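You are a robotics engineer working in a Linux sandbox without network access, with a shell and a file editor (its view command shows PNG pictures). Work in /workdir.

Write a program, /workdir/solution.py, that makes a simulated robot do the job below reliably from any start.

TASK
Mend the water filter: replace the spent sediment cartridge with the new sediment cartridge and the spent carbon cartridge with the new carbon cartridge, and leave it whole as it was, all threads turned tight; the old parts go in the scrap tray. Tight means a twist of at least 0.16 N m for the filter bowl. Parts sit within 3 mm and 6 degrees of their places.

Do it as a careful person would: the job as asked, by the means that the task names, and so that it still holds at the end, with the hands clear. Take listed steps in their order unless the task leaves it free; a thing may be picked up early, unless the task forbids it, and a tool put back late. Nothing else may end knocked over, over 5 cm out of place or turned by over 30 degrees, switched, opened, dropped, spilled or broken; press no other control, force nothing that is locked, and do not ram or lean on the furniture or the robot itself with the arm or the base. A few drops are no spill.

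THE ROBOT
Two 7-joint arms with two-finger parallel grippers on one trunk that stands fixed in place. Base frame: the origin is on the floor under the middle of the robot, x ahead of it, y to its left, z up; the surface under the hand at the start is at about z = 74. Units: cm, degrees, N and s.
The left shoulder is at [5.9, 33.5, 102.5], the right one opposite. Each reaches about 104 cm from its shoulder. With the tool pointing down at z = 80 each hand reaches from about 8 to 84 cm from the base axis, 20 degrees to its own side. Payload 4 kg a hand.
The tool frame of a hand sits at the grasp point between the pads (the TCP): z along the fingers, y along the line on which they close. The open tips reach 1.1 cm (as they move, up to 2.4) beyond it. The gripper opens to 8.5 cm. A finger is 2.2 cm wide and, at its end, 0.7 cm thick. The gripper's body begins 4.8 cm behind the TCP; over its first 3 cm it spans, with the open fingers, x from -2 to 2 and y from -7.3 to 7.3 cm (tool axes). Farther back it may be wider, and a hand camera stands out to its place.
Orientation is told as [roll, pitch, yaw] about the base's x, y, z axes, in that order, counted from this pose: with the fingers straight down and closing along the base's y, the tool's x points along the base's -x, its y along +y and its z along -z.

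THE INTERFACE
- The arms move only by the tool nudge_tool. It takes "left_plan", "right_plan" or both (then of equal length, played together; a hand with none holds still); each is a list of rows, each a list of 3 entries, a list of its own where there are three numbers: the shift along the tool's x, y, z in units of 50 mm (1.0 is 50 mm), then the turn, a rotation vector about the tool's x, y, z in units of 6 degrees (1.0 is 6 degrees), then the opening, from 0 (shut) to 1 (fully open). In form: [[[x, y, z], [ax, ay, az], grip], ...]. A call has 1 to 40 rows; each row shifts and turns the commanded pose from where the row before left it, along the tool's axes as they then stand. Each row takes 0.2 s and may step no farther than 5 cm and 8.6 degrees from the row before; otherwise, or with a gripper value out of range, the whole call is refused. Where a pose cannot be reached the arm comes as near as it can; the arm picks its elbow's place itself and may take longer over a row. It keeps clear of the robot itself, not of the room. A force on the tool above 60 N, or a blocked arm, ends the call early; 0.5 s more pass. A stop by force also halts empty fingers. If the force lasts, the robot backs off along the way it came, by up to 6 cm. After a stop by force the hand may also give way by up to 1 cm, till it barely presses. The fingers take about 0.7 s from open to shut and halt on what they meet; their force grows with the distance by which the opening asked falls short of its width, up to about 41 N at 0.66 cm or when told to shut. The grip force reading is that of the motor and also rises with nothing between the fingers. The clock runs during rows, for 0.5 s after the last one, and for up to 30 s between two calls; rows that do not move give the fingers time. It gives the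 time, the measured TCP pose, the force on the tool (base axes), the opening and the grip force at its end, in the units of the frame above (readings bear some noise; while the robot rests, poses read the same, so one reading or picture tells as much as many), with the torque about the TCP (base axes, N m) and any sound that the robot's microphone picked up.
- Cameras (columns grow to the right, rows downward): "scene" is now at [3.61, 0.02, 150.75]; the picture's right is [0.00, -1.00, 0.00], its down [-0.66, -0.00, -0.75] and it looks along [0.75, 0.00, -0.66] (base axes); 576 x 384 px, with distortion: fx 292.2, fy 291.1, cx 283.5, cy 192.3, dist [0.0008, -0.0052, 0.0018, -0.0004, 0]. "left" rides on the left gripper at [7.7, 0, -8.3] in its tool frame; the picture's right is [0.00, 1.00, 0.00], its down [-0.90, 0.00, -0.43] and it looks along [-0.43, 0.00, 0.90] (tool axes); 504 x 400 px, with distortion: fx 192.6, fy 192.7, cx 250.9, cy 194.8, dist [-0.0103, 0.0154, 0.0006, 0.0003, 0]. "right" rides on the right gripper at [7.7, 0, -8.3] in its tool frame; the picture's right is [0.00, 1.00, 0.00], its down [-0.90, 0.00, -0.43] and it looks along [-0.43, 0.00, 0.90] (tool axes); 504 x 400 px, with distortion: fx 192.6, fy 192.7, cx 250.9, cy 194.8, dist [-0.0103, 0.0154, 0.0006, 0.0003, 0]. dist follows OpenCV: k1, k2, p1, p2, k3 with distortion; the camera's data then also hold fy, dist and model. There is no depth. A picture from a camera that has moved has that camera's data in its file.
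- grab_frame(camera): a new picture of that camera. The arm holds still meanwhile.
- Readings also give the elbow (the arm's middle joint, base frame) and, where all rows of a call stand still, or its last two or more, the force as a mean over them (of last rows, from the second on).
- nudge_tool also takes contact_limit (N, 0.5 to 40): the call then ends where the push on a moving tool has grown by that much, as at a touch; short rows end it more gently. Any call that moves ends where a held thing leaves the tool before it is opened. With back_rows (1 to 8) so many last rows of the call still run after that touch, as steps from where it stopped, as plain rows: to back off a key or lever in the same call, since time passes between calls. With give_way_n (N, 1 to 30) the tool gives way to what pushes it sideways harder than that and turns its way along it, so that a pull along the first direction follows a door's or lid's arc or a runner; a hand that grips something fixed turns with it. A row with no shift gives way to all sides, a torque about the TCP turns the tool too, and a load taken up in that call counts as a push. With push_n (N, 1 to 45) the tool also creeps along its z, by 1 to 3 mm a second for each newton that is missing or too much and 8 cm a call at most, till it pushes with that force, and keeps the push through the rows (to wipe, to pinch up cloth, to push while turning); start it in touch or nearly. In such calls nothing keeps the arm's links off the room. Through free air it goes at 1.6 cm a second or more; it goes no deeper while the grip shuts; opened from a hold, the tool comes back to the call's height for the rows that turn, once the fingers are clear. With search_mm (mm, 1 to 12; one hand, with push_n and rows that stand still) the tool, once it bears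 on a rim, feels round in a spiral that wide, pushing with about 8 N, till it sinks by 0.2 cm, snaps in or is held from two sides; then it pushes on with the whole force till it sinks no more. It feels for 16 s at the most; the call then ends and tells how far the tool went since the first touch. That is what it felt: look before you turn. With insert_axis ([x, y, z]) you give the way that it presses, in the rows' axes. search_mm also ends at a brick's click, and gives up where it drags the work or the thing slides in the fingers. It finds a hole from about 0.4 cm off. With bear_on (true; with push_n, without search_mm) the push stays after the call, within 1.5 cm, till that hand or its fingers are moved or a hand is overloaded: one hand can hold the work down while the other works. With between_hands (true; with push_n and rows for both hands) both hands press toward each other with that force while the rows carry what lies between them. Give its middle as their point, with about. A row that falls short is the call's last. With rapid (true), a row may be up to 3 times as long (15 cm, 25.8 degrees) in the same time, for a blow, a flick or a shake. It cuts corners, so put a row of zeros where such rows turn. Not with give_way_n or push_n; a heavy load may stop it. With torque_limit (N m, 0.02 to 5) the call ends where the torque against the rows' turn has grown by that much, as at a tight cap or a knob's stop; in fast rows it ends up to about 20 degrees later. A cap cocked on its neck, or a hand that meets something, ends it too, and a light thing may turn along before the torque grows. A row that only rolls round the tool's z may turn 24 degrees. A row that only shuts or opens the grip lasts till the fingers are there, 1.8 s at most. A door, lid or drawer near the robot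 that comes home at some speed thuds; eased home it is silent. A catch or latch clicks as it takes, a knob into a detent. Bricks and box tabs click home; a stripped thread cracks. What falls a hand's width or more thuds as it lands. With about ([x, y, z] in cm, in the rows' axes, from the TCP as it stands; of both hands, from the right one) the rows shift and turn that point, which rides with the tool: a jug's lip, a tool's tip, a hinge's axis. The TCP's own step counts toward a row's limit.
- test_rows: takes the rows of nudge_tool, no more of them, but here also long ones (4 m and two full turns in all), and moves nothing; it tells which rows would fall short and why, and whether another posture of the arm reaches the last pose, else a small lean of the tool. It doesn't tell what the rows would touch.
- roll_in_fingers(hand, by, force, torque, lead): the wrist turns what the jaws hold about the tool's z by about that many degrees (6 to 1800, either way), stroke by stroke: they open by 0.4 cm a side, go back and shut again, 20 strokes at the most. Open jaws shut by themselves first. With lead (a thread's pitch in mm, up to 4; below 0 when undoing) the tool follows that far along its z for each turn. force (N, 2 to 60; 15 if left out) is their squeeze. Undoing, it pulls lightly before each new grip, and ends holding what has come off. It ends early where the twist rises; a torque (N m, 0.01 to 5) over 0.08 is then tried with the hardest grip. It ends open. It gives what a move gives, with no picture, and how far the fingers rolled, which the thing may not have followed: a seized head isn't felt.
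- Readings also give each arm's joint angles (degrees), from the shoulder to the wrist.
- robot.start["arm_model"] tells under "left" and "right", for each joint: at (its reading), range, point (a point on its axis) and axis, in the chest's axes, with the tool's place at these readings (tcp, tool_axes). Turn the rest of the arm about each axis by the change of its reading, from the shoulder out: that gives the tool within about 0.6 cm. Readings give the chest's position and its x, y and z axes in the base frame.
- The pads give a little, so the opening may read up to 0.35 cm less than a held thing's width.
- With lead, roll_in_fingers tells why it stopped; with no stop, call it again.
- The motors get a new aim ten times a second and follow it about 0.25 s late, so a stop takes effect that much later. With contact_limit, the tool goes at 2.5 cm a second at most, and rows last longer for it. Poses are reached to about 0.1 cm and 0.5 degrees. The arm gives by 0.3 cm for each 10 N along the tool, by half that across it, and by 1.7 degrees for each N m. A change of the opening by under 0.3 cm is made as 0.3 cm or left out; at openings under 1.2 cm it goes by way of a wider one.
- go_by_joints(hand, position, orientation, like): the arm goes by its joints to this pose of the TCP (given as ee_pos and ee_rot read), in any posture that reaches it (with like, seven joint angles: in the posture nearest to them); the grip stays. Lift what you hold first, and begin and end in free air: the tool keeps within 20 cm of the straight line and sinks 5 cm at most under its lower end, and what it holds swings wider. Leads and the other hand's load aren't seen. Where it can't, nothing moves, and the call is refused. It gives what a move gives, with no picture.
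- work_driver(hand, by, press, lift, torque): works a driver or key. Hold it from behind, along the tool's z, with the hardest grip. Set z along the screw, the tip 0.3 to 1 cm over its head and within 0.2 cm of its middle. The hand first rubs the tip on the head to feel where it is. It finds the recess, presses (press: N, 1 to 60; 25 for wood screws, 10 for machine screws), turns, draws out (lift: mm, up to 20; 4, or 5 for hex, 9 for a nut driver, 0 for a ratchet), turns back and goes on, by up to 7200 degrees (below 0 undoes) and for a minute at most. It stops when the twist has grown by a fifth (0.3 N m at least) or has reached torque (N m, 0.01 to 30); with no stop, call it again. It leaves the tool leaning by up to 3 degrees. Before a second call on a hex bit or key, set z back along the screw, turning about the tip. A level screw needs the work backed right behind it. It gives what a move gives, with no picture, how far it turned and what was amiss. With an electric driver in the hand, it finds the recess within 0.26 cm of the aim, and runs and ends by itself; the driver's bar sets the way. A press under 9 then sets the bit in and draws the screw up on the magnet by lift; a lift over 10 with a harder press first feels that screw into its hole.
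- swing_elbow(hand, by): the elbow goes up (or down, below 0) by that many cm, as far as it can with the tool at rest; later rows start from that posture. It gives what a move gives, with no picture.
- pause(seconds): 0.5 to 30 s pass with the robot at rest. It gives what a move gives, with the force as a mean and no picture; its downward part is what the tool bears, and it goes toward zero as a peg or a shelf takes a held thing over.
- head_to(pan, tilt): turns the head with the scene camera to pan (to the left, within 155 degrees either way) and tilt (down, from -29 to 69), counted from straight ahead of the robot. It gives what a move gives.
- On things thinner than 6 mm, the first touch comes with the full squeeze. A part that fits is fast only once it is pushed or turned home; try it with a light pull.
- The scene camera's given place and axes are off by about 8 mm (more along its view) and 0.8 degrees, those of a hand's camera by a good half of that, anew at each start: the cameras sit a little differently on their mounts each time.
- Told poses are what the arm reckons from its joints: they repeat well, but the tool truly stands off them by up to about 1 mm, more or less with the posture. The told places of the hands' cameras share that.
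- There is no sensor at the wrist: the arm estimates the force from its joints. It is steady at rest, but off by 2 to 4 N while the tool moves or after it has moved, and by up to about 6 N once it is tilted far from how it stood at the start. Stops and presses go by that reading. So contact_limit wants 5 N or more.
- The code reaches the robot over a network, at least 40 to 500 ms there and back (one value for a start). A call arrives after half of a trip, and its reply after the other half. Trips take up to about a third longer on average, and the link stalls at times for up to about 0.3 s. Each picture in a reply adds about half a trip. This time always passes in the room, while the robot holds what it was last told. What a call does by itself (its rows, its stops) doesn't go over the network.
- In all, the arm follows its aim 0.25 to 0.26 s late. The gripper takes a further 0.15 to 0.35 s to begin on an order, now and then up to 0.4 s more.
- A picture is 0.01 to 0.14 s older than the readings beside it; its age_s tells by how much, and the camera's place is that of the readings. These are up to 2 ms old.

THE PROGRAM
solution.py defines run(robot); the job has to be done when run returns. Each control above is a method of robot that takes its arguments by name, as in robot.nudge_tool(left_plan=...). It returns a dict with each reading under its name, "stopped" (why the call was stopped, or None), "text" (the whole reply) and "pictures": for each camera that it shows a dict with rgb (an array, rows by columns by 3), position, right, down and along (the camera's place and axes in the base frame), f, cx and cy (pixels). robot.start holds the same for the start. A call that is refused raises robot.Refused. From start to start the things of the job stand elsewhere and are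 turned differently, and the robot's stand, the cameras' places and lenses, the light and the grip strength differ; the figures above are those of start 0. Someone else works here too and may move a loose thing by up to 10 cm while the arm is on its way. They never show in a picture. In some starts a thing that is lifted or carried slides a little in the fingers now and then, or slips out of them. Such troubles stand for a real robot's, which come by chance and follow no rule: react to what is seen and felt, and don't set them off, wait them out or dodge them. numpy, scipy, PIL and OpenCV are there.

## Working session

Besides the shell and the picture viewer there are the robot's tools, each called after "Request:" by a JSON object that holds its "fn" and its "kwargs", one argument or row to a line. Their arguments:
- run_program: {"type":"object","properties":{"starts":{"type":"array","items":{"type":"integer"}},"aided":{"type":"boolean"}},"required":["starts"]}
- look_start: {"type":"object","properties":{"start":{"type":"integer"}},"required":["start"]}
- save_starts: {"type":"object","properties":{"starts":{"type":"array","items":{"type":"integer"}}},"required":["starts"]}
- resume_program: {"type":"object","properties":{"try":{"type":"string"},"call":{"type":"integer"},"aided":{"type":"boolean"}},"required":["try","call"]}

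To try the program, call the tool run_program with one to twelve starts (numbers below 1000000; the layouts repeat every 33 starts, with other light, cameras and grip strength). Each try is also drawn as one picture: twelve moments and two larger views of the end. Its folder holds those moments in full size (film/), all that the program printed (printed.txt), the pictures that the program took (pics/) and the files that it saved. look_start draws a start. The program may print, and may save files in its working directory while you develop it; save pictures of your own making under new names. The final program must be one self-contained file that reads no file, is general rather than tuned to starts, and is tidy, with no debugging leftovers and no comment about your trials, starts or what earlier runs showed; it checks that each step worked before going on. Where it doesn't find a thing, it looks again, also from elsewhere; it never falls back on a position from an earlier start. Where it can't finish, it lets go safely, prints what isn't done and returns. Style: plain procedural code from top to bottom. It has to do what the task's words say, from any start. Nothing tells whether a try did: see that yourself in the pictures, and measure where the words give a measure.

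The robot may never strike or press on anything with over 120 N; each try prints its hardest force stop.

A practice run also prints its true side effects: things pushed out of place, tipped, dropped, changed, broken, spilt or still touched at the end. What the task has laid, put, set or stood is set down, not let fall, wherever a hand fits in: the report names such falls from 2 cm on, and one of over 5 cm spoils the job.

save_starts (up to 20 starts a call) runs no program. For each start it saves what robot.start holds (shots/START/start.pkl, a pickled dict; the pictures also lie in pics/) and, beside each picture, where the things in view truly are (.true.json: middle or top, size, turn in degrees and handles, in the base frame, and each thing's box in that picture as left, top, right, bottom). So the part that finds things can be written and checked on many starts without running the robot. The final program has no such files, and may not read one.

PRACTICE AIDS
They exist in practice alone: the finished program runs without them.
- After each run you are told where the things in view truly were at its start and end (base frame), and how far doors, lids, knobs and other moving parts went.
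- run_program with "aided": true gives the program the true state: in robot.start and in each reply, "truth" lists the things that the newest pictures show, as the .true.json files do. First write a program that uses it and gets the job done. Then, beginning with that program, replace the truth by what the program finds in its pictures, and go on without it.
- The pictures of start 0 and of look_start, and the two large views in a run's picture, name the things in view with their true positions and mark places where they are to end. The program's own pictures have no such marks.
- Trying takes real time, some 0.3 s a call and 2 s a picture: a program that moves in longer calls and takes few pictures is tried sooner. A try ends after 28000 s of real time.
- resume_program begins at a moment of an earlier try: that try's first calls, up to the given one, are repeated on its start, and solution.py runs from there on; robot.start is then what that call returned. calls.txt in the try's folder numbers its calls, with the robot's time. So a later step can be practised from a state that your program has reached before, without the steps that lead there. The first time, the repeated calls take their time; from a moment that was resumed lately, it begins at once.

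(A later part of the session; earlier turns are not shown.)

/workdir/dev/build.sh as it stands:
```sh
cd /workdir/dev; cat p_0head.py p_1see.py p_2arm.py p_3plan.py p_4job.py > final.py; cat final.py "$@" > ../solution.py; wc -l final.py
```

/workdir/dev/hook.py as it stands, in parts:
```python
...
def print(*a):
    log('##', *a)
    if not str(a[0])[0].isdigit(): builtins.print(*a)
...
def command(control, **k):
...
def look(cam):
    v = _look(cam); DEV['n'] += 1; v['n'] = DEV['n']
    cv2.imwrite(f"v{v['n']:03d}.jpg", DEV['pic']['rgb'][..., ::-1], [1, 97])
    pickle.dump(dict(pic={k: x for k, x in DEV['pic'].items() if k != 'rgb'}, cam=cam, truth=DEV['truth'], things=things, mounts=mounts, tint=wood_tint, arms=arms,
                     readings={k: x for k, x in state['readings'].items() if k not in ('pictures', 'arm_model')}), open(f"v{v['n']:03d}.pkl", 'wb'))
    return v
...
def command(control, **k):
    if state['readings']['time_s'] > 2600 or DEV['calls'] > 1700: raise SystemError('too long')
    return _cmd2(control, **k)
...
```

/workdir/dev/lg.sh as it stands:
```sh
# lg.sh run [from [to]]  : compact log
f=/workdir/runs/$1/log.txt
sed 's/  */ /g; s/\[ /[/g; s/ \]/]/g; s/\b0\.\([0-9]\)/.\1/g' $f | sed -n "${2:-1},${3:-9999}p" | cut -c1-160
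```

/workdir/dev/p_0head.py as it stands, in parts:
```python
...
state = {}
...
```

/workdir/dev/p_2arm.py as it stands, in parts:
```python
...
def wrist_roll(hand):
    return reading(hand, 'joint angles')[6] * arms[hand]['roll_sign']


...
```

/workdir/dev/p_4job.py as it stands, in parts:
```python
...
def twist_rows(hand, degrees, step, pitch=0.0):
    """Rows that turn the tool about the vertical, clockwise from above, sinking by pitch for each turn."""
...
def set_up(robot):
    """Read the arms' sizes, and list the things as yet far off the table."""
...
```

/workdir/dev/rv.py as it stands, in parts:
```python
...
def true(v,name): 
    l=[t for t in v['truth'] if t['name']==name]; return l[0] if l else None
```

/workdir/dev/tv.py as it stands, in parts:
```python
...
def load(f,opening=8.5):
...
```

```bash
cd /workdir/dev && cat > lay.py <<'E'
import json, glob, pickle, numpy as np
np.set_printoptions(precision=2, suppress=True, linewidth=170)
for s in range(33):
    T={}
    for f in glob.glob(f'/workdir/shots/{s}/pics/*.true.json'):
        d=json.load(open(f)); d=d if isinstance(d,list) else d.get('things', d)
        for t in d: T.setdefault(t['name'], t)
    g=lambda n: (np.round(T[n].get('centre',T[n].get('top'))[:2]).astype(int).tolist(), int(T[n].get('yaw',0))) if n in T else None
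    print(s, 'leaf', g('water filter leaflet'), 'man', g('filter manifold'), 'tray', g('scrap'), 'board', g('cartridge board'))
st=pickle.load(open('/workdir/shots/0/start.pkl','rb'))
for h in ('left','right'):
    m=st['arm_model'][h]
    print(h, {k:np.array(v).round(2).tolist() for k,v in m.items()})
E
python3 lay.py
```

```text
0 leaf None man ([62, 6], -84) tray ([77, 37], -90) board ([73, -15], -86)
1 leaf ([89, -11], -76) man ([60, -1], -106) tray ([70, 31], -103) board ([62, -26], -98)
2 leaf None man ([63, 2], -102) tray ([70, 34], -83) board ([66, -21], -83)
3 leaf None man ([60, -5], -102) tray ([72, 24], -60) board ([68, -31], -90)
4 leaf None man ([54, 4], -84) tray ([68, 35], -81) board ([66, -20], -78)
5 leaf None man ([64, -2], -71) tray ([78, 30], -106) board None
6 leaf None man ([60, -4], -93) tray ([70, 26], -92) board ([61, -30], -79)
7 leaf None man ([55, 10], -104) tray ([68, 40], -91) board ([63, -16], -90)
8 leaf None man ([67, -4], -66) tray ([77, 30], -97) board ([71, -27], -89)
9 leaf ([88, -2], -99) man ([58, 6], -116) tray ([69, 38], -65) board ([64, -17], -85)
10 leaf None man ([58, -13], -121) tray ([67, 18], -91) board ([63, -36], -90)
11 leaf None man ([58, 4], -95) tray ([67, 31], -84) board ([62, -26], -94)
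12 leaf ([88, 5], -92) man ([63, 1], -59) tray ([67, 26], -96) board ([64, -26], -87)
13 leaf None man ([55, -2], -52) tray ([67, 27], -90) board ([63, -26], -104)
14 leaf None man ([60, -2], -54) tray ([74, 28], -94) board ([66, -26], -88)
15 leaf ([82, 1], -94) man ([53, 8], -71) tray ([65, 36], -87) board ([58, -21], -90)
16 leaf None man ([65, 10], -25) tray ([78, 39], -103) board ([75, -16], -105)
17 leaf None man ([65, 4], -105) tray ([74, 31], -64) board ([67, -27], -85)
18 leaf None man ([65, -9], -127) tray ([77, 17], -90) board ([74, -35], -87)
19 leaf ([82, -7], -98) man ([54, 4], -126) tray ([67, 29], -96) board ([57, -24], -89)
20 leaf None man ([55, 6], -91) tray ([67, 33], -107) board ([58, -20], -95)
21 leaf None man ([61, 4], -106) tray ([72, 29], -94) board None
22 leaf None man ([61, -1], -56) tray ([72, 25], -99) board ([69, -30], -85)
23 leaf None man ([68, 15], -41) tray ([77, 38], -83) board ([72, -15], -99)
24 leaf None man ([48, -10], -127) tray ([63, 18], -98) board ([58, -36], -89)
25 leaf None man ([65, -7], -93) tray ([72, 27], -117) board ([71, -31], -77)
26 leaf ([84, -13], -91) man ([59, -9], -106) tray ([63, 26], -69) board ([59, -31], -97)
27 leaf ([82, -8], -89) man ([54, -10], -91) tray ([62, 17], -90) board ([58, -36], -90)
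28 leaf None man ([55, -7], -77) tray ([69, 24], -114) board ([57, -32], -81)
29 leaf ([82, -5], -83) man ([49, 1], -73) tray ([64, 29], -88) board ([58, -26], -83)
30 leaf None man ([55, 5], -127) tray ([68, 33], -90) board ([60, -21], -83)
31 leaf ([88, -7], -88) man ([56, 5], -92) tray ([67, 31], -57) board ([63, -20], -84)
32 leaf None man ([68, -1], -65) tray ([80, 24], -98) board None
  File "/workdir/dev/lay.py", line 13, in <module>
    print(h, {k:np.array(v).round(2).tolist() for k,v in m.items()})
                ~~~~~~~~~~~~~~~~~^^^
numpy._core._exceptions._UFuncOutputCastingError: Cannot cast ufunc 'multiply' output from dtype('float64') to dtype('bool') with casting rule 'same_kind'
```

```bash
cd /workdir/dev
python3 - <<'E'
import pickle, numpy as np
st=pickle.load(open('/workdir/shots/0/start.pkl','rb'))
for h in ('left','right'):
    m=st['arm_model'][h]
    for k,v in m.items():
        try: print(h,k,np.array(v,float).round(2).tolist())
        except Exception: print(h,k,v)
E
cat kin.py; sh lg.sh 018_start23 | grep -v ' v[0-9]* s ' | grep -v borne | grep '##\|plan\|drop\|JOINTS\|feel short\|stop: .*arm wa' | sed -n '8,34p' | cut -c1-150
```

```text
left at [-11.86, 20.84, -29.19, 93.26, 10.78, 68.7, 160.23]
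left range [[-175.0, 175.0], [-126.0, 126.0], [-175.0, 175.0], [2.0, 145.0], [-175.0, 175.0], [-117.0, 117.0], [-175.0, 175.0]]
left point [[6.0, 33.0, -12.84], [5.89, 33.53, 0.0], [13.08, 35.69, 19.66], [20.24, 36.62, 39.43], [38.36, 29.49, 31.97], [47.65, 26.15, 28.13], [47.64, 26.15, 11.38]]
left axis [[0.0, 0.0, -1.0], [-0.21, 0.98, 0.0], [0.35, 0.07, 0.93], [0.27, 0.95, -0.17], [0.88, -0.31, -0.36], [0.34, 0.94, 0.0], [0.0, 0.0, -1.0]]
left slides [0.0, 0.0, 0.0, 0.0, 0.0, 0.0, 0.0]
left tcp [47.65, 26.16, -2.82]
left tool_axes [[-1.0, -0.0, -0.0], [-0.0, 1.0, 0.0], [0.0, 0.0, -1.0]]
right at [-13.41, 31.86, -50.86, 81.71, 24.75, 78.03, 141.7]
right range [[-175.0, 175.0], [-126.0, 126.0], [-175.0, 175.0], [2.0, 145.0], [-175.0, 175.0], [-117.0, 117.0], [-175.0, 175.0]]
right point [[6.0, -33.0, -12.84], [5.88, -33.52, 0.0], [16.53, -36.72, 17.87], [27.02, -38.8, 36.0], [42.71, -25.69, 31.94], [50.83, -19.25, 29.74], [50.83, -19.24, 13.0]]
right axis [[0.0, 0.0, 1.0], [0.23, 0.97, 0.0], [-0.51, 0.12, -0.85], [-0.49, 0.77, 0.41], [-0.77, -0.61, 0.21], [-0.62, 0.79, -0.0], [-0.0, 0.0, 1.0]]
right slides [0.0, 0.0, 0.0, 0.0, 0.0, 0.0, 0.0]
right tcp [50.83, -19.24, -1.21]
right tool_axes [[-1.0, 0.0, -0.0], [0.0, 1.0, -0.0], [0.0, -0.0, -1.0]]
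def turn_about(axis, deg):
    return Rot.from_rotvec(np.asarray(axis, float) * np.radians(deg)).as_matrix()

def load_arm(start, hand):
    m = start['arm_model'][hand]
    axes = np.array(start['chest axes'], float).T
    origin = np.array(start['chest position'], float)
    ax = np.array(m['axis']) @ axes.T
    ax /= np.linalg.norm(ax, axis=1)[:, None]
    skew = np.array([[[0, -a[2], a[1]], [a[2], 0, -a[0]], [-a[1], a[0], 0]] for a in ax])
    return dict(at=np.array(m['at']), low=np.array(m['range'])[:, 0], high=np.array(m['range'])[:, 1], axis=ax, skew=skew, skew2=skew @ skew,
                point=np.array(m['point']) @ axes.T + origin, tcp=axes @ np.array(m['tcp']) + origin,
                tool=Rot.from_matrix(axes @ np.array(m['tool_axes']).T).as_matrix())

def forward(arm, q):
    a = np.radians(q - arm['at'])
    steps = np.eye(3) + np.sin(a)[:, None, None] * arm['skew'] + (1 - np.cos(a))[:, None, None] * arm['skew2']
    R, t = np.eye(3), np.zeros(3)
    points, axes = np.zeros((7, 3)), np.zeros((7, 3))
    for i in range(7):
        points[i], axes[i] = R @ arm['point'][i] + t, R @ arm['axis'][i]
        R = R @ steps[i]
        t = points[i] - R @ arm['point'][i]
    return R @ arm['tcp'] + t, R @ arm['tool'], points, axes

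def inverse(arm, p, R, q, margin=6.0, rounds=40):
    q = np.array(q, float)
    low, high = arm['low'] + margin, arm['high'] - margin
    for k in range(rounds):
        p1, R1, points, axes = forward(arm, q)
        err = np.r_[(p - p1) / 30, Rot.from_matrix(R @ R1.T).as_rotvec()]
        J = np.vstack([np.cross(axes, p1 - points).T / 30, axes.T])
        size = np.linalg.norm(err)
        if size < 2e-3 and k > rounds // 2: return q
        inv = J.T @ np.linalg.inv(J @ J.T + (1e-4 + 0.02 * size) * np.eye(6))
        rise = np.cross(axes, points[3] - points)[:, 2] / 40 * (np.arange(7) < 3)
        mid = (q - (low + high) / 2) / ((high - low) / 2)
        wish = (0.5 * rise - 0.25 * mid ** 7) * (k <= rounds // 2)
        dq = inv @ err + wish - inv @ (J @ wish)
        q = np.clip(q + np.degrees(dq) * min(1, 0.5 / (np.abs(dq).max() + 1e-9)), low, high)
    return None

def tool_axes(lean, heading, spin):
    """Tool leaning by `lean` so that its fingers point towards `heading`; spin as the yaw of an upright tool."""
    side = [np.sin(np.radians(heading)), -np.cos(np.radians(heading)), 0]
    return turn_about(side, lean) @ turn_about([0, 0, 1], spin) @ DOWN
[109|208] drop left c1.1 slant0 lean0 y0 o5.3 r15 [60. 37.03 80.18] post[55. 50. 79. 0.] [48.9, 85.4, 45.7]
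[110|217] feel short .04
[113|220] ## 220 s: take the spent sediment cartridge
[113|220] plan left c1.0 slant45 lean45 y0 o5.4 r11 [63.15 18.08 85.5] post[58. 67. 56. 50.]
[123|242] ## 242 s: put the spent sediment down (tray)
[130|251] drop left c5.0 slant45 lean45 y-0 o4.1 r15 [76.56 41.05 77.] post[63. 55. 113. -57.] [42.9, 60.7, 51.9]
[131|259] feel short .08
[134|263] ## 263 s: take the new sediment cartridge
[134|263] ## no hand can take the new sediment
[137|267] ## 267 s: look at the new sediment
[143|278] ## 278 s: take the new sediment cartridge
[143|278] plan right c0.9 slant35 lean35 y-0 o5.4 r14 [76.66 -10.23 81.49] post[61. 35. 104. 43.]
[152|299] ## 299 s: put the new sediment down (socket)
[156|304] drop right c2.4 slant35 lean35 y-0 o4.1 r11 [63.56 18.68 84.99] post[63. 34. 124. 33.] [-53.2, 53.8, -120.3]
[160|314] feel short .19
[163|317] ## 317 s: take the sediment bowl
[163|317] plan left c0.0 slant-0 lean0 y-0 o6.7 r15 [59.92 36.92 80.06] post[55. 50. 18. 0.]
[175|342] ## 342 s: put the sediment bowl down (socket)
[180|347] drop left c0.0 slant-1 lean1 y0 o5.3 r10 [63.84 18.99 85.72] post[61. 63. -7. 0.] [41.5, 84.6, -29.9]
[188|362] feel short .77
[194|373] feel short .42
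[201|385] feel short .23
[204|388] ## 388 s: tighten the sediment bowl
[204|388] plan left c0.0 slant-0 lean0 y0 o6.4 r10 [63.69 19.06 85.6] post[61. 64. -29. 0.]
[273|520] ## 520 s: unscrew the carbon bowl
[273|520] plan left c0.4 slant-20 lean20 y0 o6.4 r11 [72.07 11.83 84.7] post[61. 42. -28. 11.]
[342|668] ## 668 s: put the carbon bowl down (table)
```

```bash
cd /workdir/dev && cat > x2.py <<'E'

def run(robot):
    set_up(robot)
    for k, (pan, tilt) in enumerate(((0, 53), (60, 55), (-60, 55), (90, 20), (-90, 20))):
        command('head_to', pan=pan, tilt=tilt); look('scene')
    command('head_to', pan=0, tilt=53)
    def show(w, h, r):
        builtins.print(w, round(r['time_s'], 1), r[h + '_ee_pos'], 'elbow', r[h + '_elbow'], r[h + '_joint angles'], r['stopped'], '|', r['text'][:90].replace('\n', ' '))
    for h in ('left', 'right'):
        show('start', h, state['readings'])
        show('swing', h, command('swing_elbow', hand=h, by=30))
        show('swing', h, command('swing_elbow', hand=h, by=30))
    h = 'left'
    for k in range(4):
        show('roll', h, command('nudge_tool', left_plan=twist_rows(h, -70 * np.sign(wrist_roll(h)) if k == 0 else d, 8) if True else 0)) if k else None
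        d = -70 * np.sign(wrist_roll(h)) if k == 0 else d
    show('swing', h, command('swing_elbow', hand=h, by=30))
    show('swing-', h, command('swing_elbow', hand=h, by=-3))
    show('swing', h, command('swing_elbow', hand=h, by=30))
    for pos in ([45, 40, 98], [45, 60, 98], [45, 75, 98], [82, -9, 90]):
        try:
            show('joints', h, command('go_by_joints', hand=h, position=pos, orientation=[0, 0, 0], like=[0, 25, 0, 90, 0, 65, 0])) if pos[1] < 50 and pos[0] < 50 else builtins.print(pos, 'skipped')
        except Mishap as m: builtins.print(pos, m)
E
sh build.sh hook.py x2.py
```

```text
1449 final.py
```

Request:
{"fn": "run_program", "kwargs": {
  "starts": [26,27],
  "aided": true
}}

```text
start 26: the program ran to its end; ended at 43 s after 22 calls; force stops 0; side effects: none; picture: runs/019_start26/film.png
truly, at the start (base frame, cm): filter manifold middle [59.4, -8.6, 77.1], turned -106.0 degrees; new sediment cartridge middle [56.3, -25.9, 79.3], turned -130.0 degrees; new carbon cartridge middle [68.5, -39.2, 75.5], turned 84.0 degrees; filter bowl middle [60.9, -3.3, 83.5], turned -106.0 degrees; filter bowl middle [57.9, -13.9, 83.5], turned -106.0 degrees; spent sediment cartridge middle [60.9, -3.3, 82.9], turned -106.0 degrees; spent carbon cartridge middle [57.9, -13.9, 82.9], turned -106.0 degrees; scrap top [63.0, 25.7, 74.4], turned -69.0 degrees; cartridge board middle [59.4, -31.1, 74.7], turned -97.0 degrees; scrap tray middle [63.0, 25.7, 75.7], turned -69.0 degrees; water filter leaflet middle [83.6, -12.9, 87.3], turned -91.0 degrees
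truly, at the end (base frame, cm): filter manifold middle [59.4, -8.6, 77.1], turned -106.0 degrees; new sediment cartridge middle [56.3, -25.9, 79.3], turned -130.0 degrees; new carbon cartridge middle [68.5, -39.2, 75.5], turned 84.0 degrees; filter bowl middle [60.9, -3.3, 83.5], turned -106.0 degrees; filter bowl middle [57.9, -13.9, 83.5], turned -106.0 degrees; spent sediment cartridge middle [60.9, -3.3, 82.9], turned -106.0 degrees; spent carbon cartridge middle [57.9, -13.9, 82.9], turned -106.0 degrees; scrap top [63.0, 25.7, 74.4], turned -69.0 degrees; cartridge board middle [59.4, -31.1, 74.7], turned -97.0 degrees; scrap tray middle [63.0, 25.7, 75.7], turned -69.0 degrees; water filter leaflet middle [83.6, -12.9, 87.3], turned -91.0 degrees
6.3 [45.35, 7.91, 108.33] elbow [21.18, 28.08, 141.41] [20.0, 22.6, -19.6, 72.6, 7.5, 85.9, 141.3] None | time_s: 16.3 left_ee_pos: [45.35, 7.91, 108.33] left_ee_rot: [0.0, -0.1, 0.0] left_force: 
swing 17.3 [45.35, 7.91, 108.33] elbow [21.18, 28.08, 141.41] [20.0, 22.6, -19.6, 72.6, 7.5, 85.9, 141.3] None | time_s: 17.3 left_ee_pos: [45.35, 7.91, 108.33] left_ee_rot: [0.0, -0.1, 0.0] left_force: 
start 17.3 [55.68, -40.37, 102.9] elbow [28.1, -25.72, 137.6] [20.2, 32.9, 51.2, 74.9, -25.2, 83.7, -151.1] None | time_s: 17.3 left_ee_pos: [45.35, 7.91, 108.33] left_ee_rot: [0.0, -0.1, 0.0] left_force: 
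swing 18.9 [55.68, -40.37, 102.91] elbow [26.61, -29.6, 139.01] [11.1, 29.2, 33.5, 74.5, -15.8, 80.8, -158.6] None | time_s: 18.9 left_ee_pos: [45.35, 7.9, 108.35] left_ee_rot: [-0.1, -0.1, 0.0] left_force: 
swing 20.3 [55.68, -40.37, 102.91] elbow [25.7, -32.99, 139.7] [1.7, 27.6, 17.1, 74.1, -7.9, 79.4, -165.1] None | time_s: 20.3 left_ee_pos: [45.35, 7.9, 108.35] left_ee_rot: [-0.1, -0.1, 0.0] left_force: 
roll 22.8 [45.36, 7.87, 108.34] elbow [19.89, 26.21, 141.61] [28.1, 21.7, -6.8, 72.7, 2.6, 85.8, 75.2] None | time_s: 22.8 left_ee_pos: [45.36, 7.87, 108.34] left_ee_rot: [0.0, -0.1, 70.2] left_force:
roll 25.3 [45.37, 7.9, 108.36] elbow [18.67, 24.49, 141.72] [35.8, 21.2, 5.5, 73.2, -2.2, 85.7, 9.4] None | time_s: 25.3 left_ee_pos: [45.37, 7.9, 108.36] left_ee_rot: [0.1, 0.1, 140.1] left_force: 
roll 27.8 [45.3, 7.86, 108.37] elbow [17.3, 22.2, 141.51] [45.7, 21.5, 20.6, 73.7, -7.5, 86.0, -56.0] None | time_s: 27.8 left_ee_pos: [45.3, 7.86, 108.37] left_ee_rot: [0.1, 0.0, -149.8] left_force:
swing 28.8 [45.32, 7.88, 108.36] elbow [17.4, 22.2, 141.5] [45.6, 21.5, 20.6, 73.7, -7.5, 86.0, -55.8] None | time_s: 28.8 left_ee_pos: [45.32, 7.88, 108.36] left_ee_rot: [0.1, 0.0, -150.0] left_force
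swing- 31.1 [45.33, 7.9, 108.34] elbow [14.3, 13.52, 138.79] [69.3, 29.5, 64.2, 74.7, -26.4, 91.2, -39.0] None | time_s: 31.1 left_ee_pos: [45.33, 7.9, 108.34] left_ee_rot: [0.1, 0.0, -150.1] left_force:
swing 33.2 [45.35, 7.91, 108.34] elbow [16.61, 20.5, 141.31] [52.0, 22.4, 30.9, 74.0, -11.4, 86.5, -52.3] None | time_s: 33.2 left_ee_pos: [45.35, 7.91, 108.34] left_ee_rot: [0.1, 0.0, -150.0] left_force
joints 43.1 [45.01, 39.98, 98.02] elbow [26.38, 64.4, 121.69] [121.6, -63.6, 69.4, 102.2, 59.2, 102.1, 127.8] None | time_s: 43.1 left_ee_pos: [45.01, 39.98, 98.02] left_ee_rot: [-0.1, -0.2, 0.2] left_force:
[45, 60, 98] skipped
[45, 75, 98] skipped
[82, -9, 90] skipped

start 27: the program ran to its end; ended at 46 s after 22 calls; force stops 0; side effects: none; picture: runs/019_start27/film.png
truly, at the start (base frame, cm): filter manifold middle [53.8, -9.6, 77.1], turned -91.0 degrees; new sediment cartridge middle [67.8, -36.4, 75.5], turned 92.0 degrees; new carbon cartridge middle [61.6, -42.8, 79.3], turned 173.0 degrees; filter bowl middle [53.9, -4.1, 83.5], turned -91.0 degrees; filter bowl middle [53.7, -15.1, 83.5], turned -91.0 degrees; spent sediment cartridge middle [53.9, -4.1, 82.9], turned -91.0 degrees; spent carbon cartridge middle [53.7, -15.1, 82.9], turned -91.0 degrees; scrap top [62.0, 17.0, 74.4], turned -90.0 degrees; cartridge board middle [58.0, -36.0, 74.7], turned -90.0 degrees; scrap tray middle [62.0, 17.0, 75.7], turned -90.0 degrees; water filter leaflet middle [81.8, -8.5, 87.3], turned -89.0 degrees
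truly, at the end (base frame, cm): filter manifold middle [53.8, -9.6, 77.1], turned -91.0 degrees; new sediment cartridge middle [67.8, -36.4, 75.5], turned 92.0 degrees; new carbon cartridge middle [61.6, -42.8, 79.3], turned 173.0 degrees; filter bowl middle [53.9, -4.1, 83.5], turned -91.0 degrees; filter bowl middle [53.7, -15.1, 83.5], turned -91.0 degrees; spent sediment cartridge middle [53.9, -4.1, 82.9], turned -91.0 degrees; spent carbon cartridge middle [53.7, -15.1, 82.9], turned -91.0 degrees; scrap top [62.0, 17.0, 74.4], turned -90.0 degrees; cartridge board middle [58.0, -36.0, 74.7], turned -90.0 degrees; scrap tray middle [62.0, 17.0, 75.7], turned -90.0 degrees
2, 6.84, 107.4] elbow [27.39, 23.89, 137.48] [24.5, 33.7, -8.5, 55.2, 4.7, 91.2, 148.6] None | time_s: 18.1 left_ee_pos: [53.92, 6.84, 107.4] left_ee_rot: [-0.1, -0.1, 0.0] left_force: 
swing 19.2 [53.93, 6.84, 107.38] elbow [27.39, 23.89, 137.48] [24.4, 33.7, -8.5, 55.2, 4.7, 91.2, 148.6] None | time_s: 19.2 left_ee_pos: [53.93, 6.84, 107.38] left_ee_rot: [-0.1, -0.1, 0.0] left_force:
start 19.2 [48.44, -37.68, 105.98] elbow [20.23, -24.59, 141.19] [33.5, 22.2, 58.9, 86.0, -19.1, 82.5, -154.0] None | time_s: 19.2 left_ee_pos: [53.93, 6.84, 107.38] left_ee_rot: [-0.1, -0.1, 0.0] left_force:
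swing 21.5 [48.46, -37.69, 105.99] elbow [18.09, -31.91, 142.82] [8.0, 16.5, 19.8, 85.1, -5.6, 79.4, -167.9] None | time_s: 21.5 left_ee_pos: [53.94, 6.84, 107.4] left_ee_rot: [-0.1, -0.1, 0.0] left_force: 
swing 22.5 [48.44, -37.68, 105.98] elbow [18.09, -31.91, 142.82] [8.0, 16.5, 19.8, 85.1, -5.6, 79.4, -167.9] None | time_s: 22.5 left_ee_pos: [53.94, 6.84, 107.38] left_ee_rot: [-0.1, -0.1, 0.0] left_force:
roll 25.1 [53.91, 6.8, 107.42] elbow [25.98, 21.31, 137.58] [31.7, 33.4, 6.8, 55.3, -3.9, 91.6, 83.8] None | time_s: 25.1 left_ee_pos: [53.91, 6.8, 107.42] left_ee_rot: [0.1, 0.1, 70.1] left_force: [
roll 27.7 [53.94, 6.84, 107.36] elbow [24.92, 18.6, 137.19] [38.7, 34.0, 21.9, 55.7, -12.1, 92.3, 19.0] None | time_s: 27.7 left_ee_pos: [53.94, 6.84, 107.36] left_ee_rot: [0.1, -0.1, 140.2] left_force
roll 30.2 [53.91, 6.8, 107.39] elbow [23.7, 15.79, 136.51] [45.7, 35.5, 37.1, 56.4, -20.5, 93.6, -45.4] None | time_s: 30.2 left_ee_pos: [53.91, 6.8, 107.39] left_ee_rot: [0.1, 0.1, -150.1] left_force:
swing 31.6 [53.93, 6.82, 107.41] elbow [24.5, 17.99, 137.2] [40.6, 34.1, 25.6, 56.1, -14.0, 92.3, -49.4] None | time_s: 31.6 left_ee_pos: [53.93, 6.82, 107.41] left_ee_rot: [0.1, 0.1, -150.2] left_force
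swing- 33.7 [53.92, 6.8, 107.37] elbow [23.01, 11.91, 134.69] [52.8, 39.4, 56.1, 56.8, -32.0, 97.2, -38.2] None | time_s: 33.7 left_ee_pos: [53.92, 6.8, 107.37] left_ee_rot: [0.1, 0.1, -150.2] left_force:
swing 35.7 [53.93, 6.81, 107.41] elbow [24.41, 17.89, 137.21] [40.8, 34.1, 26.1, 56.1, -14.3, 92.4, -49.2] None | time_s: 35.7 left_ee_pos: [53.93, 6.81, 107.41] left_ee_rot: [0.1, 0.1, -150.2] left_force
joints 45.6 [44.97, 39.95, 98.01] elbow [26.29, 64.29, 122.0] [121.4, -63.2, 69.7, 102.4, 59.0, 101.7, 128.3] None | time_s: 45.6 left_ee_pos: [44.97, 39.95, 98.01] left_ee_rot: [0.0, -0.2, -0.2] left_force:
[45, 60, 98] skipped
[45, 75, 98] skipped
[82, -9, 90] skipped
```

```bash
cd /workdir/dev && sh lg.sh 018_start24 | grep -n 'JOINTS\|test' | head -3; cat mont.py | head -20; python3 mont.py /tmp/m.png 2 1.2 ../runs/019_start27/v001.jpg ../runs/019_start27/v002.jpg ../runs/019_start27/v004.jpg ../runs/019_start27/v003.jpg
```

```text
37:[90|159] test: right hand would fall short: row 1, 2, 3, 4, 5, 6, 7 (row 1: joint 1 at its end (1 is at the shoulder); short by 3.6 cm and 7.0 de
38:[93|169] JOINTS right
39:[94|169] test: right hand would fall short: row 17, 18, 19, 20, 21, 22, 23, 24, 25, 26 (row 17: joint 1 at its end (1 is at the shoulder); short 
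import sys,cv2,numpy as np
# usage: mont.py out cols scale files...
out,cols,sc=sys.argv[1],int(sys.argv[2]),float(sys.argv[3])
ims=[]
for f in sys.argv[4:]:
    im=cv2.imread(f); im=cv2.resize(im,(int(504*sc),int(400*sc)),interpolation=cv2.INTER_CUBIC if sc>1 else cv2.INTER_AREA)
    cv2.putText(im,f.split('/')[-1][:-4],(4,16),0,0.55,(0,255,255),1); ims.append(im)
while len(ims)%cols: ims.append(np.zeros_like(ims[0]))
cv2.imwrite(out,np.vstack([np.hstack(ims[i:i+cols]) for i in range(0,len(ims),cols)]))
```

View /tmp/m.png

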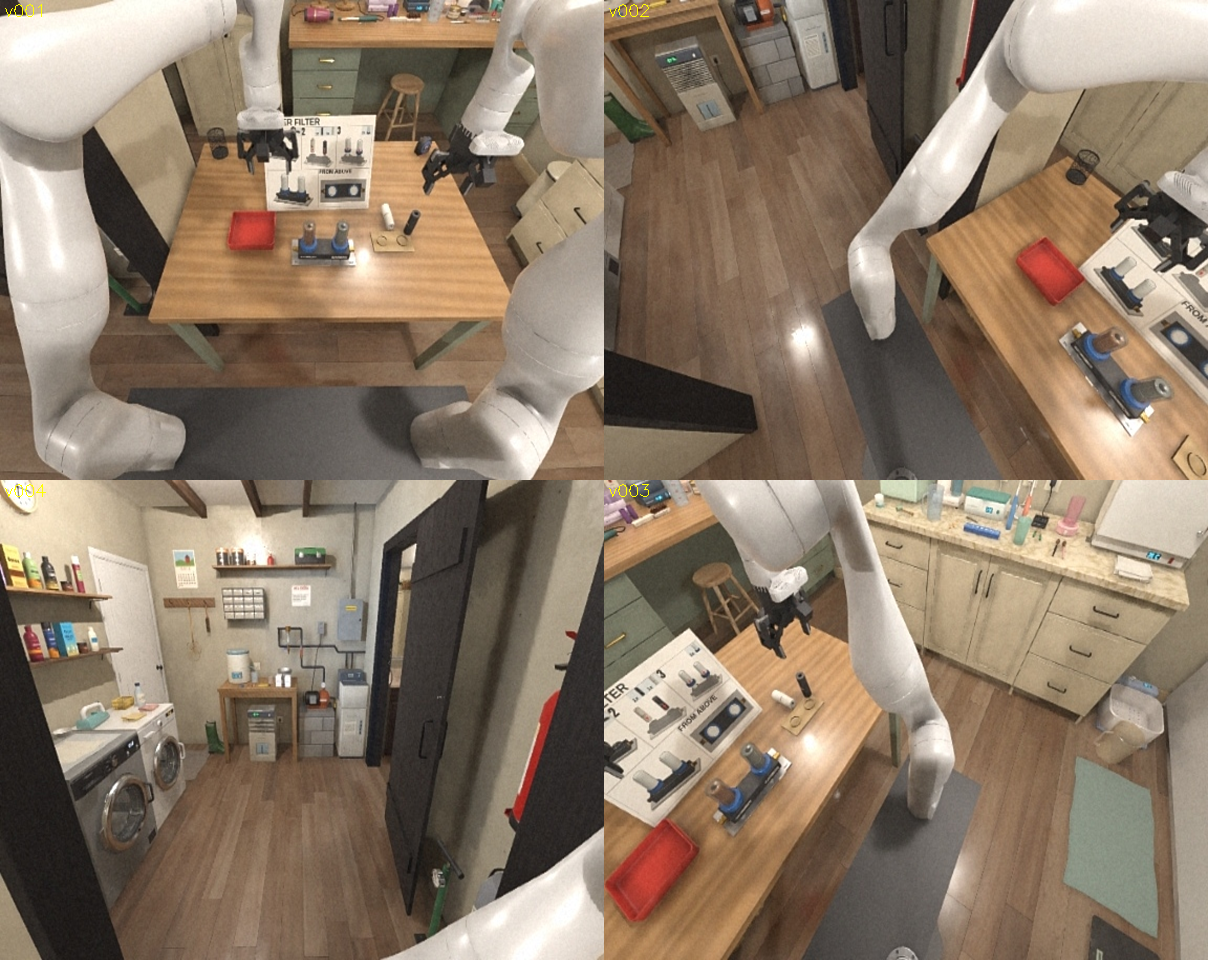

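```bash
cd /workdir/dev && cat > fl.py <<'E'
import pickle, cv2, numpy as np
out=[]
for run in ('019_start27',):
  for n,z in ((1,0),(2,0),(1,74)):
    d=pickle.load(open(f'/workdir/runs/{run}/v{n:03d}.pkl','rb')); p=d['pic']; im=cv2.imread(f'/workdir/runs/{run}/v{n:03d}.jpg')
    X,Y=np.meshgrid(np.arange(160,-20,-0.4),np.arange(120,-80,-0.4) if z else np.arange(150,-10,-0.4),indexing='ij')
    P=np.stack([X,Y,np.full_like(X,z)],-1)-p['position']; c=P@np.array([p['right'],p['down'],p['along']]).T
    u=(c[...,0]/c[...,2]*p['f']+p['cx']).astype(np.float32); v=(c[...,1]/c[...,2]*p['fy']+p['cy']).astype(np.float32)
    o=cv2.remap(im,u,v,cv2.INTER_LINEAR); y0=120 if z else 150
    for x in range(0,160,20): cv2.line(o,(0,int((160-x)/.4)),(12,int((160-x)/.4)),(0,255,255)); cv2.putText(o,str(x),(14,int((160-x)/.4)+4),0,.35,(0,255,255))
    for y in range(-60,140,20): cv2.line(o,(int((y0-y)/.4),0),(int((y0-y)/.4),450),(0,160,160)); cv2.putText(o,str(y),(int((y0-y)/.4)+2,12),0,.35,(0,255,255))
    out.append(o)
cv2.imwrite('/tmp/m.png',np.hstack(out))
E
python3 fl.py
```

```text
(no output)
```

View /tmp/m.png

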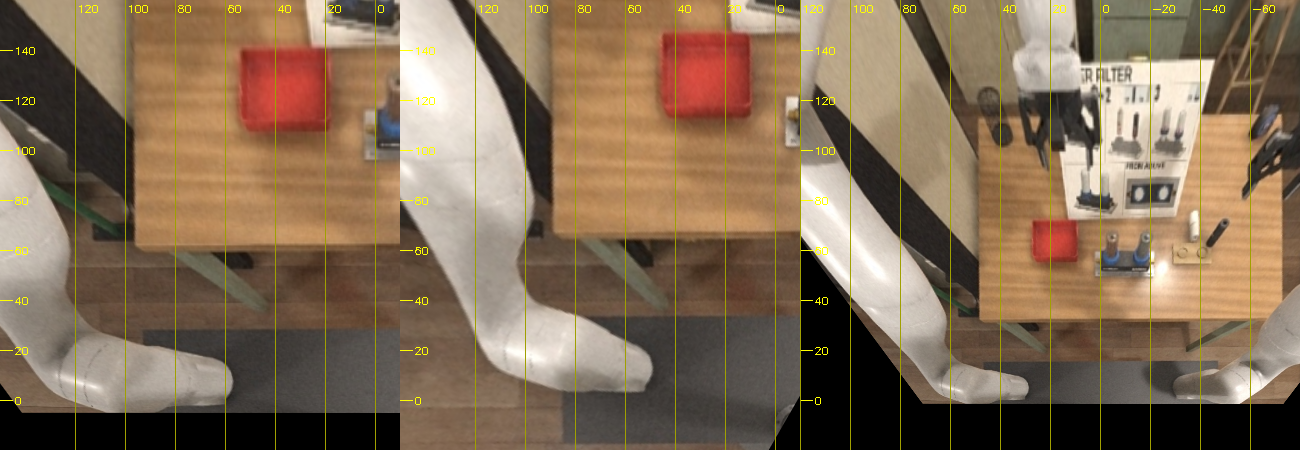

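```bash
cd /workdir/dev
cat rv.py; cat t6.py; cat ed.py
```

```text
# replay of logged views
exec(open('/workdir/dev/final.py').read())
import pickle,glob,time,re,sys
np.set_printoptions(precision=2,suppress=True,linewidth=170)
def restore(run,n):
    d=pickle.load(open(f'/workdir/runs/{run}/v{n:03d}.pkl','rb'))
    for a,k in ((things,'things'),(mounts,'mounts'),(arms,'arms')): a.clear(); a.update(d[k])
    for nm,t in things.items(): t['solids']=solids_of(nm)
    state.update(readings=d['readings'],setbacks=0,dice=np.random.default_rng(0)); state['bad spots']=[]
    return d
def view(run,n,keep_tint=True):
    d=restore(run,n)
    if keep_tint: wood_tint.clear(); wood_tint.update(d['tint'])
    p=dict(d['pic'],rgb=cv2.imread(f'/workdir/runs/{run}/v{n:03d}.jpg')[...,::-1].copy())
    balls=[(gripper_balls(reading(h,'grip_width')),h) for h in HANDS]
    v=develop(p,d['cam'],np.vstack([np.column_stack([placed(b,*pose(h)),b[:,3]]) for b,h in balls])); v['truth']=d['truth']; v['n']=n
    return v
def draw(v,th,others=(),sc=2,crop=None):
    im=cv2.resize((v['rgb']*(0.6+0.4*v['free'][...,None]))[...,::-1].astype(np.uint8),None,fx=sc,fy=sc,interpolation=cv2.INTER_CUBIC)
    m=match_edges(v,th,list(others),2.5)
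    if m:
        px=project(v,m[0]@th['axes'].T+th['centre'])
        for a,nn,e,w in zip(px,*m[1:]):
            near=np.linalg.norm(a-e)<1.3
            cv2.circle(im,tuple(np.round((a+.5)*sc-.5).astype(int)),2,(0,255,0) if near and w>0.15 else (0,255,255) if near else (0,0,255),-1)
    if crop:
        c=(project(v,th['centre']+(4*UP if len(th['solids'])>2 else 0))*sc).astype(int); im=np.pad(im,((crop,crop),(crop,crop),(0,0))); c=np.clip(c,0,[im.shape[1]-2*crop,im.shape[0]-2*crop]); im=im[c[1]:c[1]+2*crop,c[0]:c[0]+2*crop].copy()
    cv2.putText(im,str(v['n']),(4,16),0,0.55,(0,255,255),1)
    return im
def sheet(ims,cols,out='/tmp/m.png'):
    ims=list(ims)
    while len(ims)%cols: ims.append(np.zeros_like(ims[0]))
    cv2.imwrite(out,np.vstack([np.hstack(ims[i:i+cols]) for i in range(0,len(ims),cols)]))
def true(v,name): 
    l=[t for t in v['truth'] if t['name']==name]; return l[0] if l else None
exec(open('tv.py').read())
import json,sys
class R: pass
def free_room(view):
    g=np.stack(np.meshgrid(np.arange(48,90,2.),np.arange(-45,45,2.),TABLE,indexing='ij'),-1).reshape(-1,3); return g,np.full(len(g),10.)
def d(p):
    if not p: return 'NONE'
    l=np.degrees(np.arccos(-p['axes'][2,2])); sl=np.degrees(np.arctan2(-p['local'][1][0,2],-p['local'][1][2,2]))
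    return f"{p['hand'][0]} c{p['cost']:.1f} s{sl:.0f} l{l:.0f} y{np.degrees(p['axes'][2,1]):.0f} o{p['opening']:.1f} r{p['rise']:.0f}"
for i in (map(int,sys.argv[1:]) if len(sys.argv)>1 else range(33)):
    r=R(); r.start=pickle.load(open(f'../shots/{i}/start.pkl','rb')); things.clear(); set_up(r); state['overview']=None
    T={}
    for f in glob.glob(f'../shots/{i}/pics/*.true.json'):
        t=json.load(open(f)); T.update({x['name']:x for x in (t if isinstance(t,list) else t['things'])})
    m=T['filter manifold']; believe('manifold',dict(centre=np.r_[m['centre'][:2],74.],axes=turn_about(UP,m['yaw'])))
    t=T.get('scrap'); 
    if t: believe('tray',dict(centre=np.r_[t['top'][:2],74.],axes=turn_about(UP,t.get('yaw',0))))
    else: believe('tray',dict(centre=np.r_[70,28,74.],axes=np.eye(3)))
    l=[x for x in T if x.startswith('water')]
    if l: l=T[l[0]]; believe('leaflet',dict(centre=np.r_[l['centre'][:2],87.2]-2*level(l['yaw']+90),axes=turn_about(UP,l['yaw'])@turn_about([1,0,0],60)))
    for k in SOCKETS:
        t=T.get(f'new {k} cartridge')
        if t: believe('new '+k,dict(centre=np.array(t['centre']),axes=axes_around(taxis(t))))
    out=f'{i}'; t0=time.time()
    for k in SOCKETS:
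        b=k+' bowl'; p=plan_turning(b); out+=f'\n  T {d(p)}'
        things[b].update(holder=None); q=best_pose(p['hand'],b,p['local'],5.8,goals(b,'table')); believe(b,dict(centre=q['place']+q['axes']@q['local'][0],axes=np.eye(3)))
        for n,w in (('spent '+k,'tray'),('new '+k,'socket'),(b,'socket')):
            if abs(things[n]['centre'][1])>99: continue
            p=plan_carry(n,w); out+=' | '+d(p)
            if not p: out+=' relay '+d(plan_carry(n,'table'))+str(things[n]['centre'])+str(things[n]['axes'][:,2])
            else:
                q=best_pose(p['hand'],n,p['local'],width_of(n)+1.1,goals(n,w),rise_needed(n,w=='socket')); out+=f" > c{q['cost']:.1f}"
            if w=='tray': things[n]['holder']=None; believe(n,dict(centre=q['place']+q['axes']@q['local'][0],axes=q['axes']@q['local'][1]))
            else: mount(n)
    print(out,round(time.time()-t0,1))
import glob
def rep(a,b,n=1):
    hits=[f for f in sorted(glob.glob('/workdir/dev/p_*.py')) if a in open(f).read()]
    assert hits, 'not found: '+a[:70]
    for f in hits:
        s=open(f).read(); assert n==0 or (len(hits)==1 and s.count(a)==1), 'many: '+a[:70]
        open(f,'w').write(s.replace(a,b))
def func(name,text):
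    for f in sorted(glob.glob('/workdir/dev/p_*.py')):
        s=open(f).read(); k='\ndef '+name+'('
        if k in s:
            a=s.index(k)+1; b=s.find('\n\n\n',a); b=len(s) if b<0 else b+3
            open(f,'w').write(s[:a]+(text.strip('\n')+('\n\n\n' if b<len(s) or s.endswith('\n\n\n') else '\n') if text else '')+s[b:]); return
    raise Exception('no func '+name)
```

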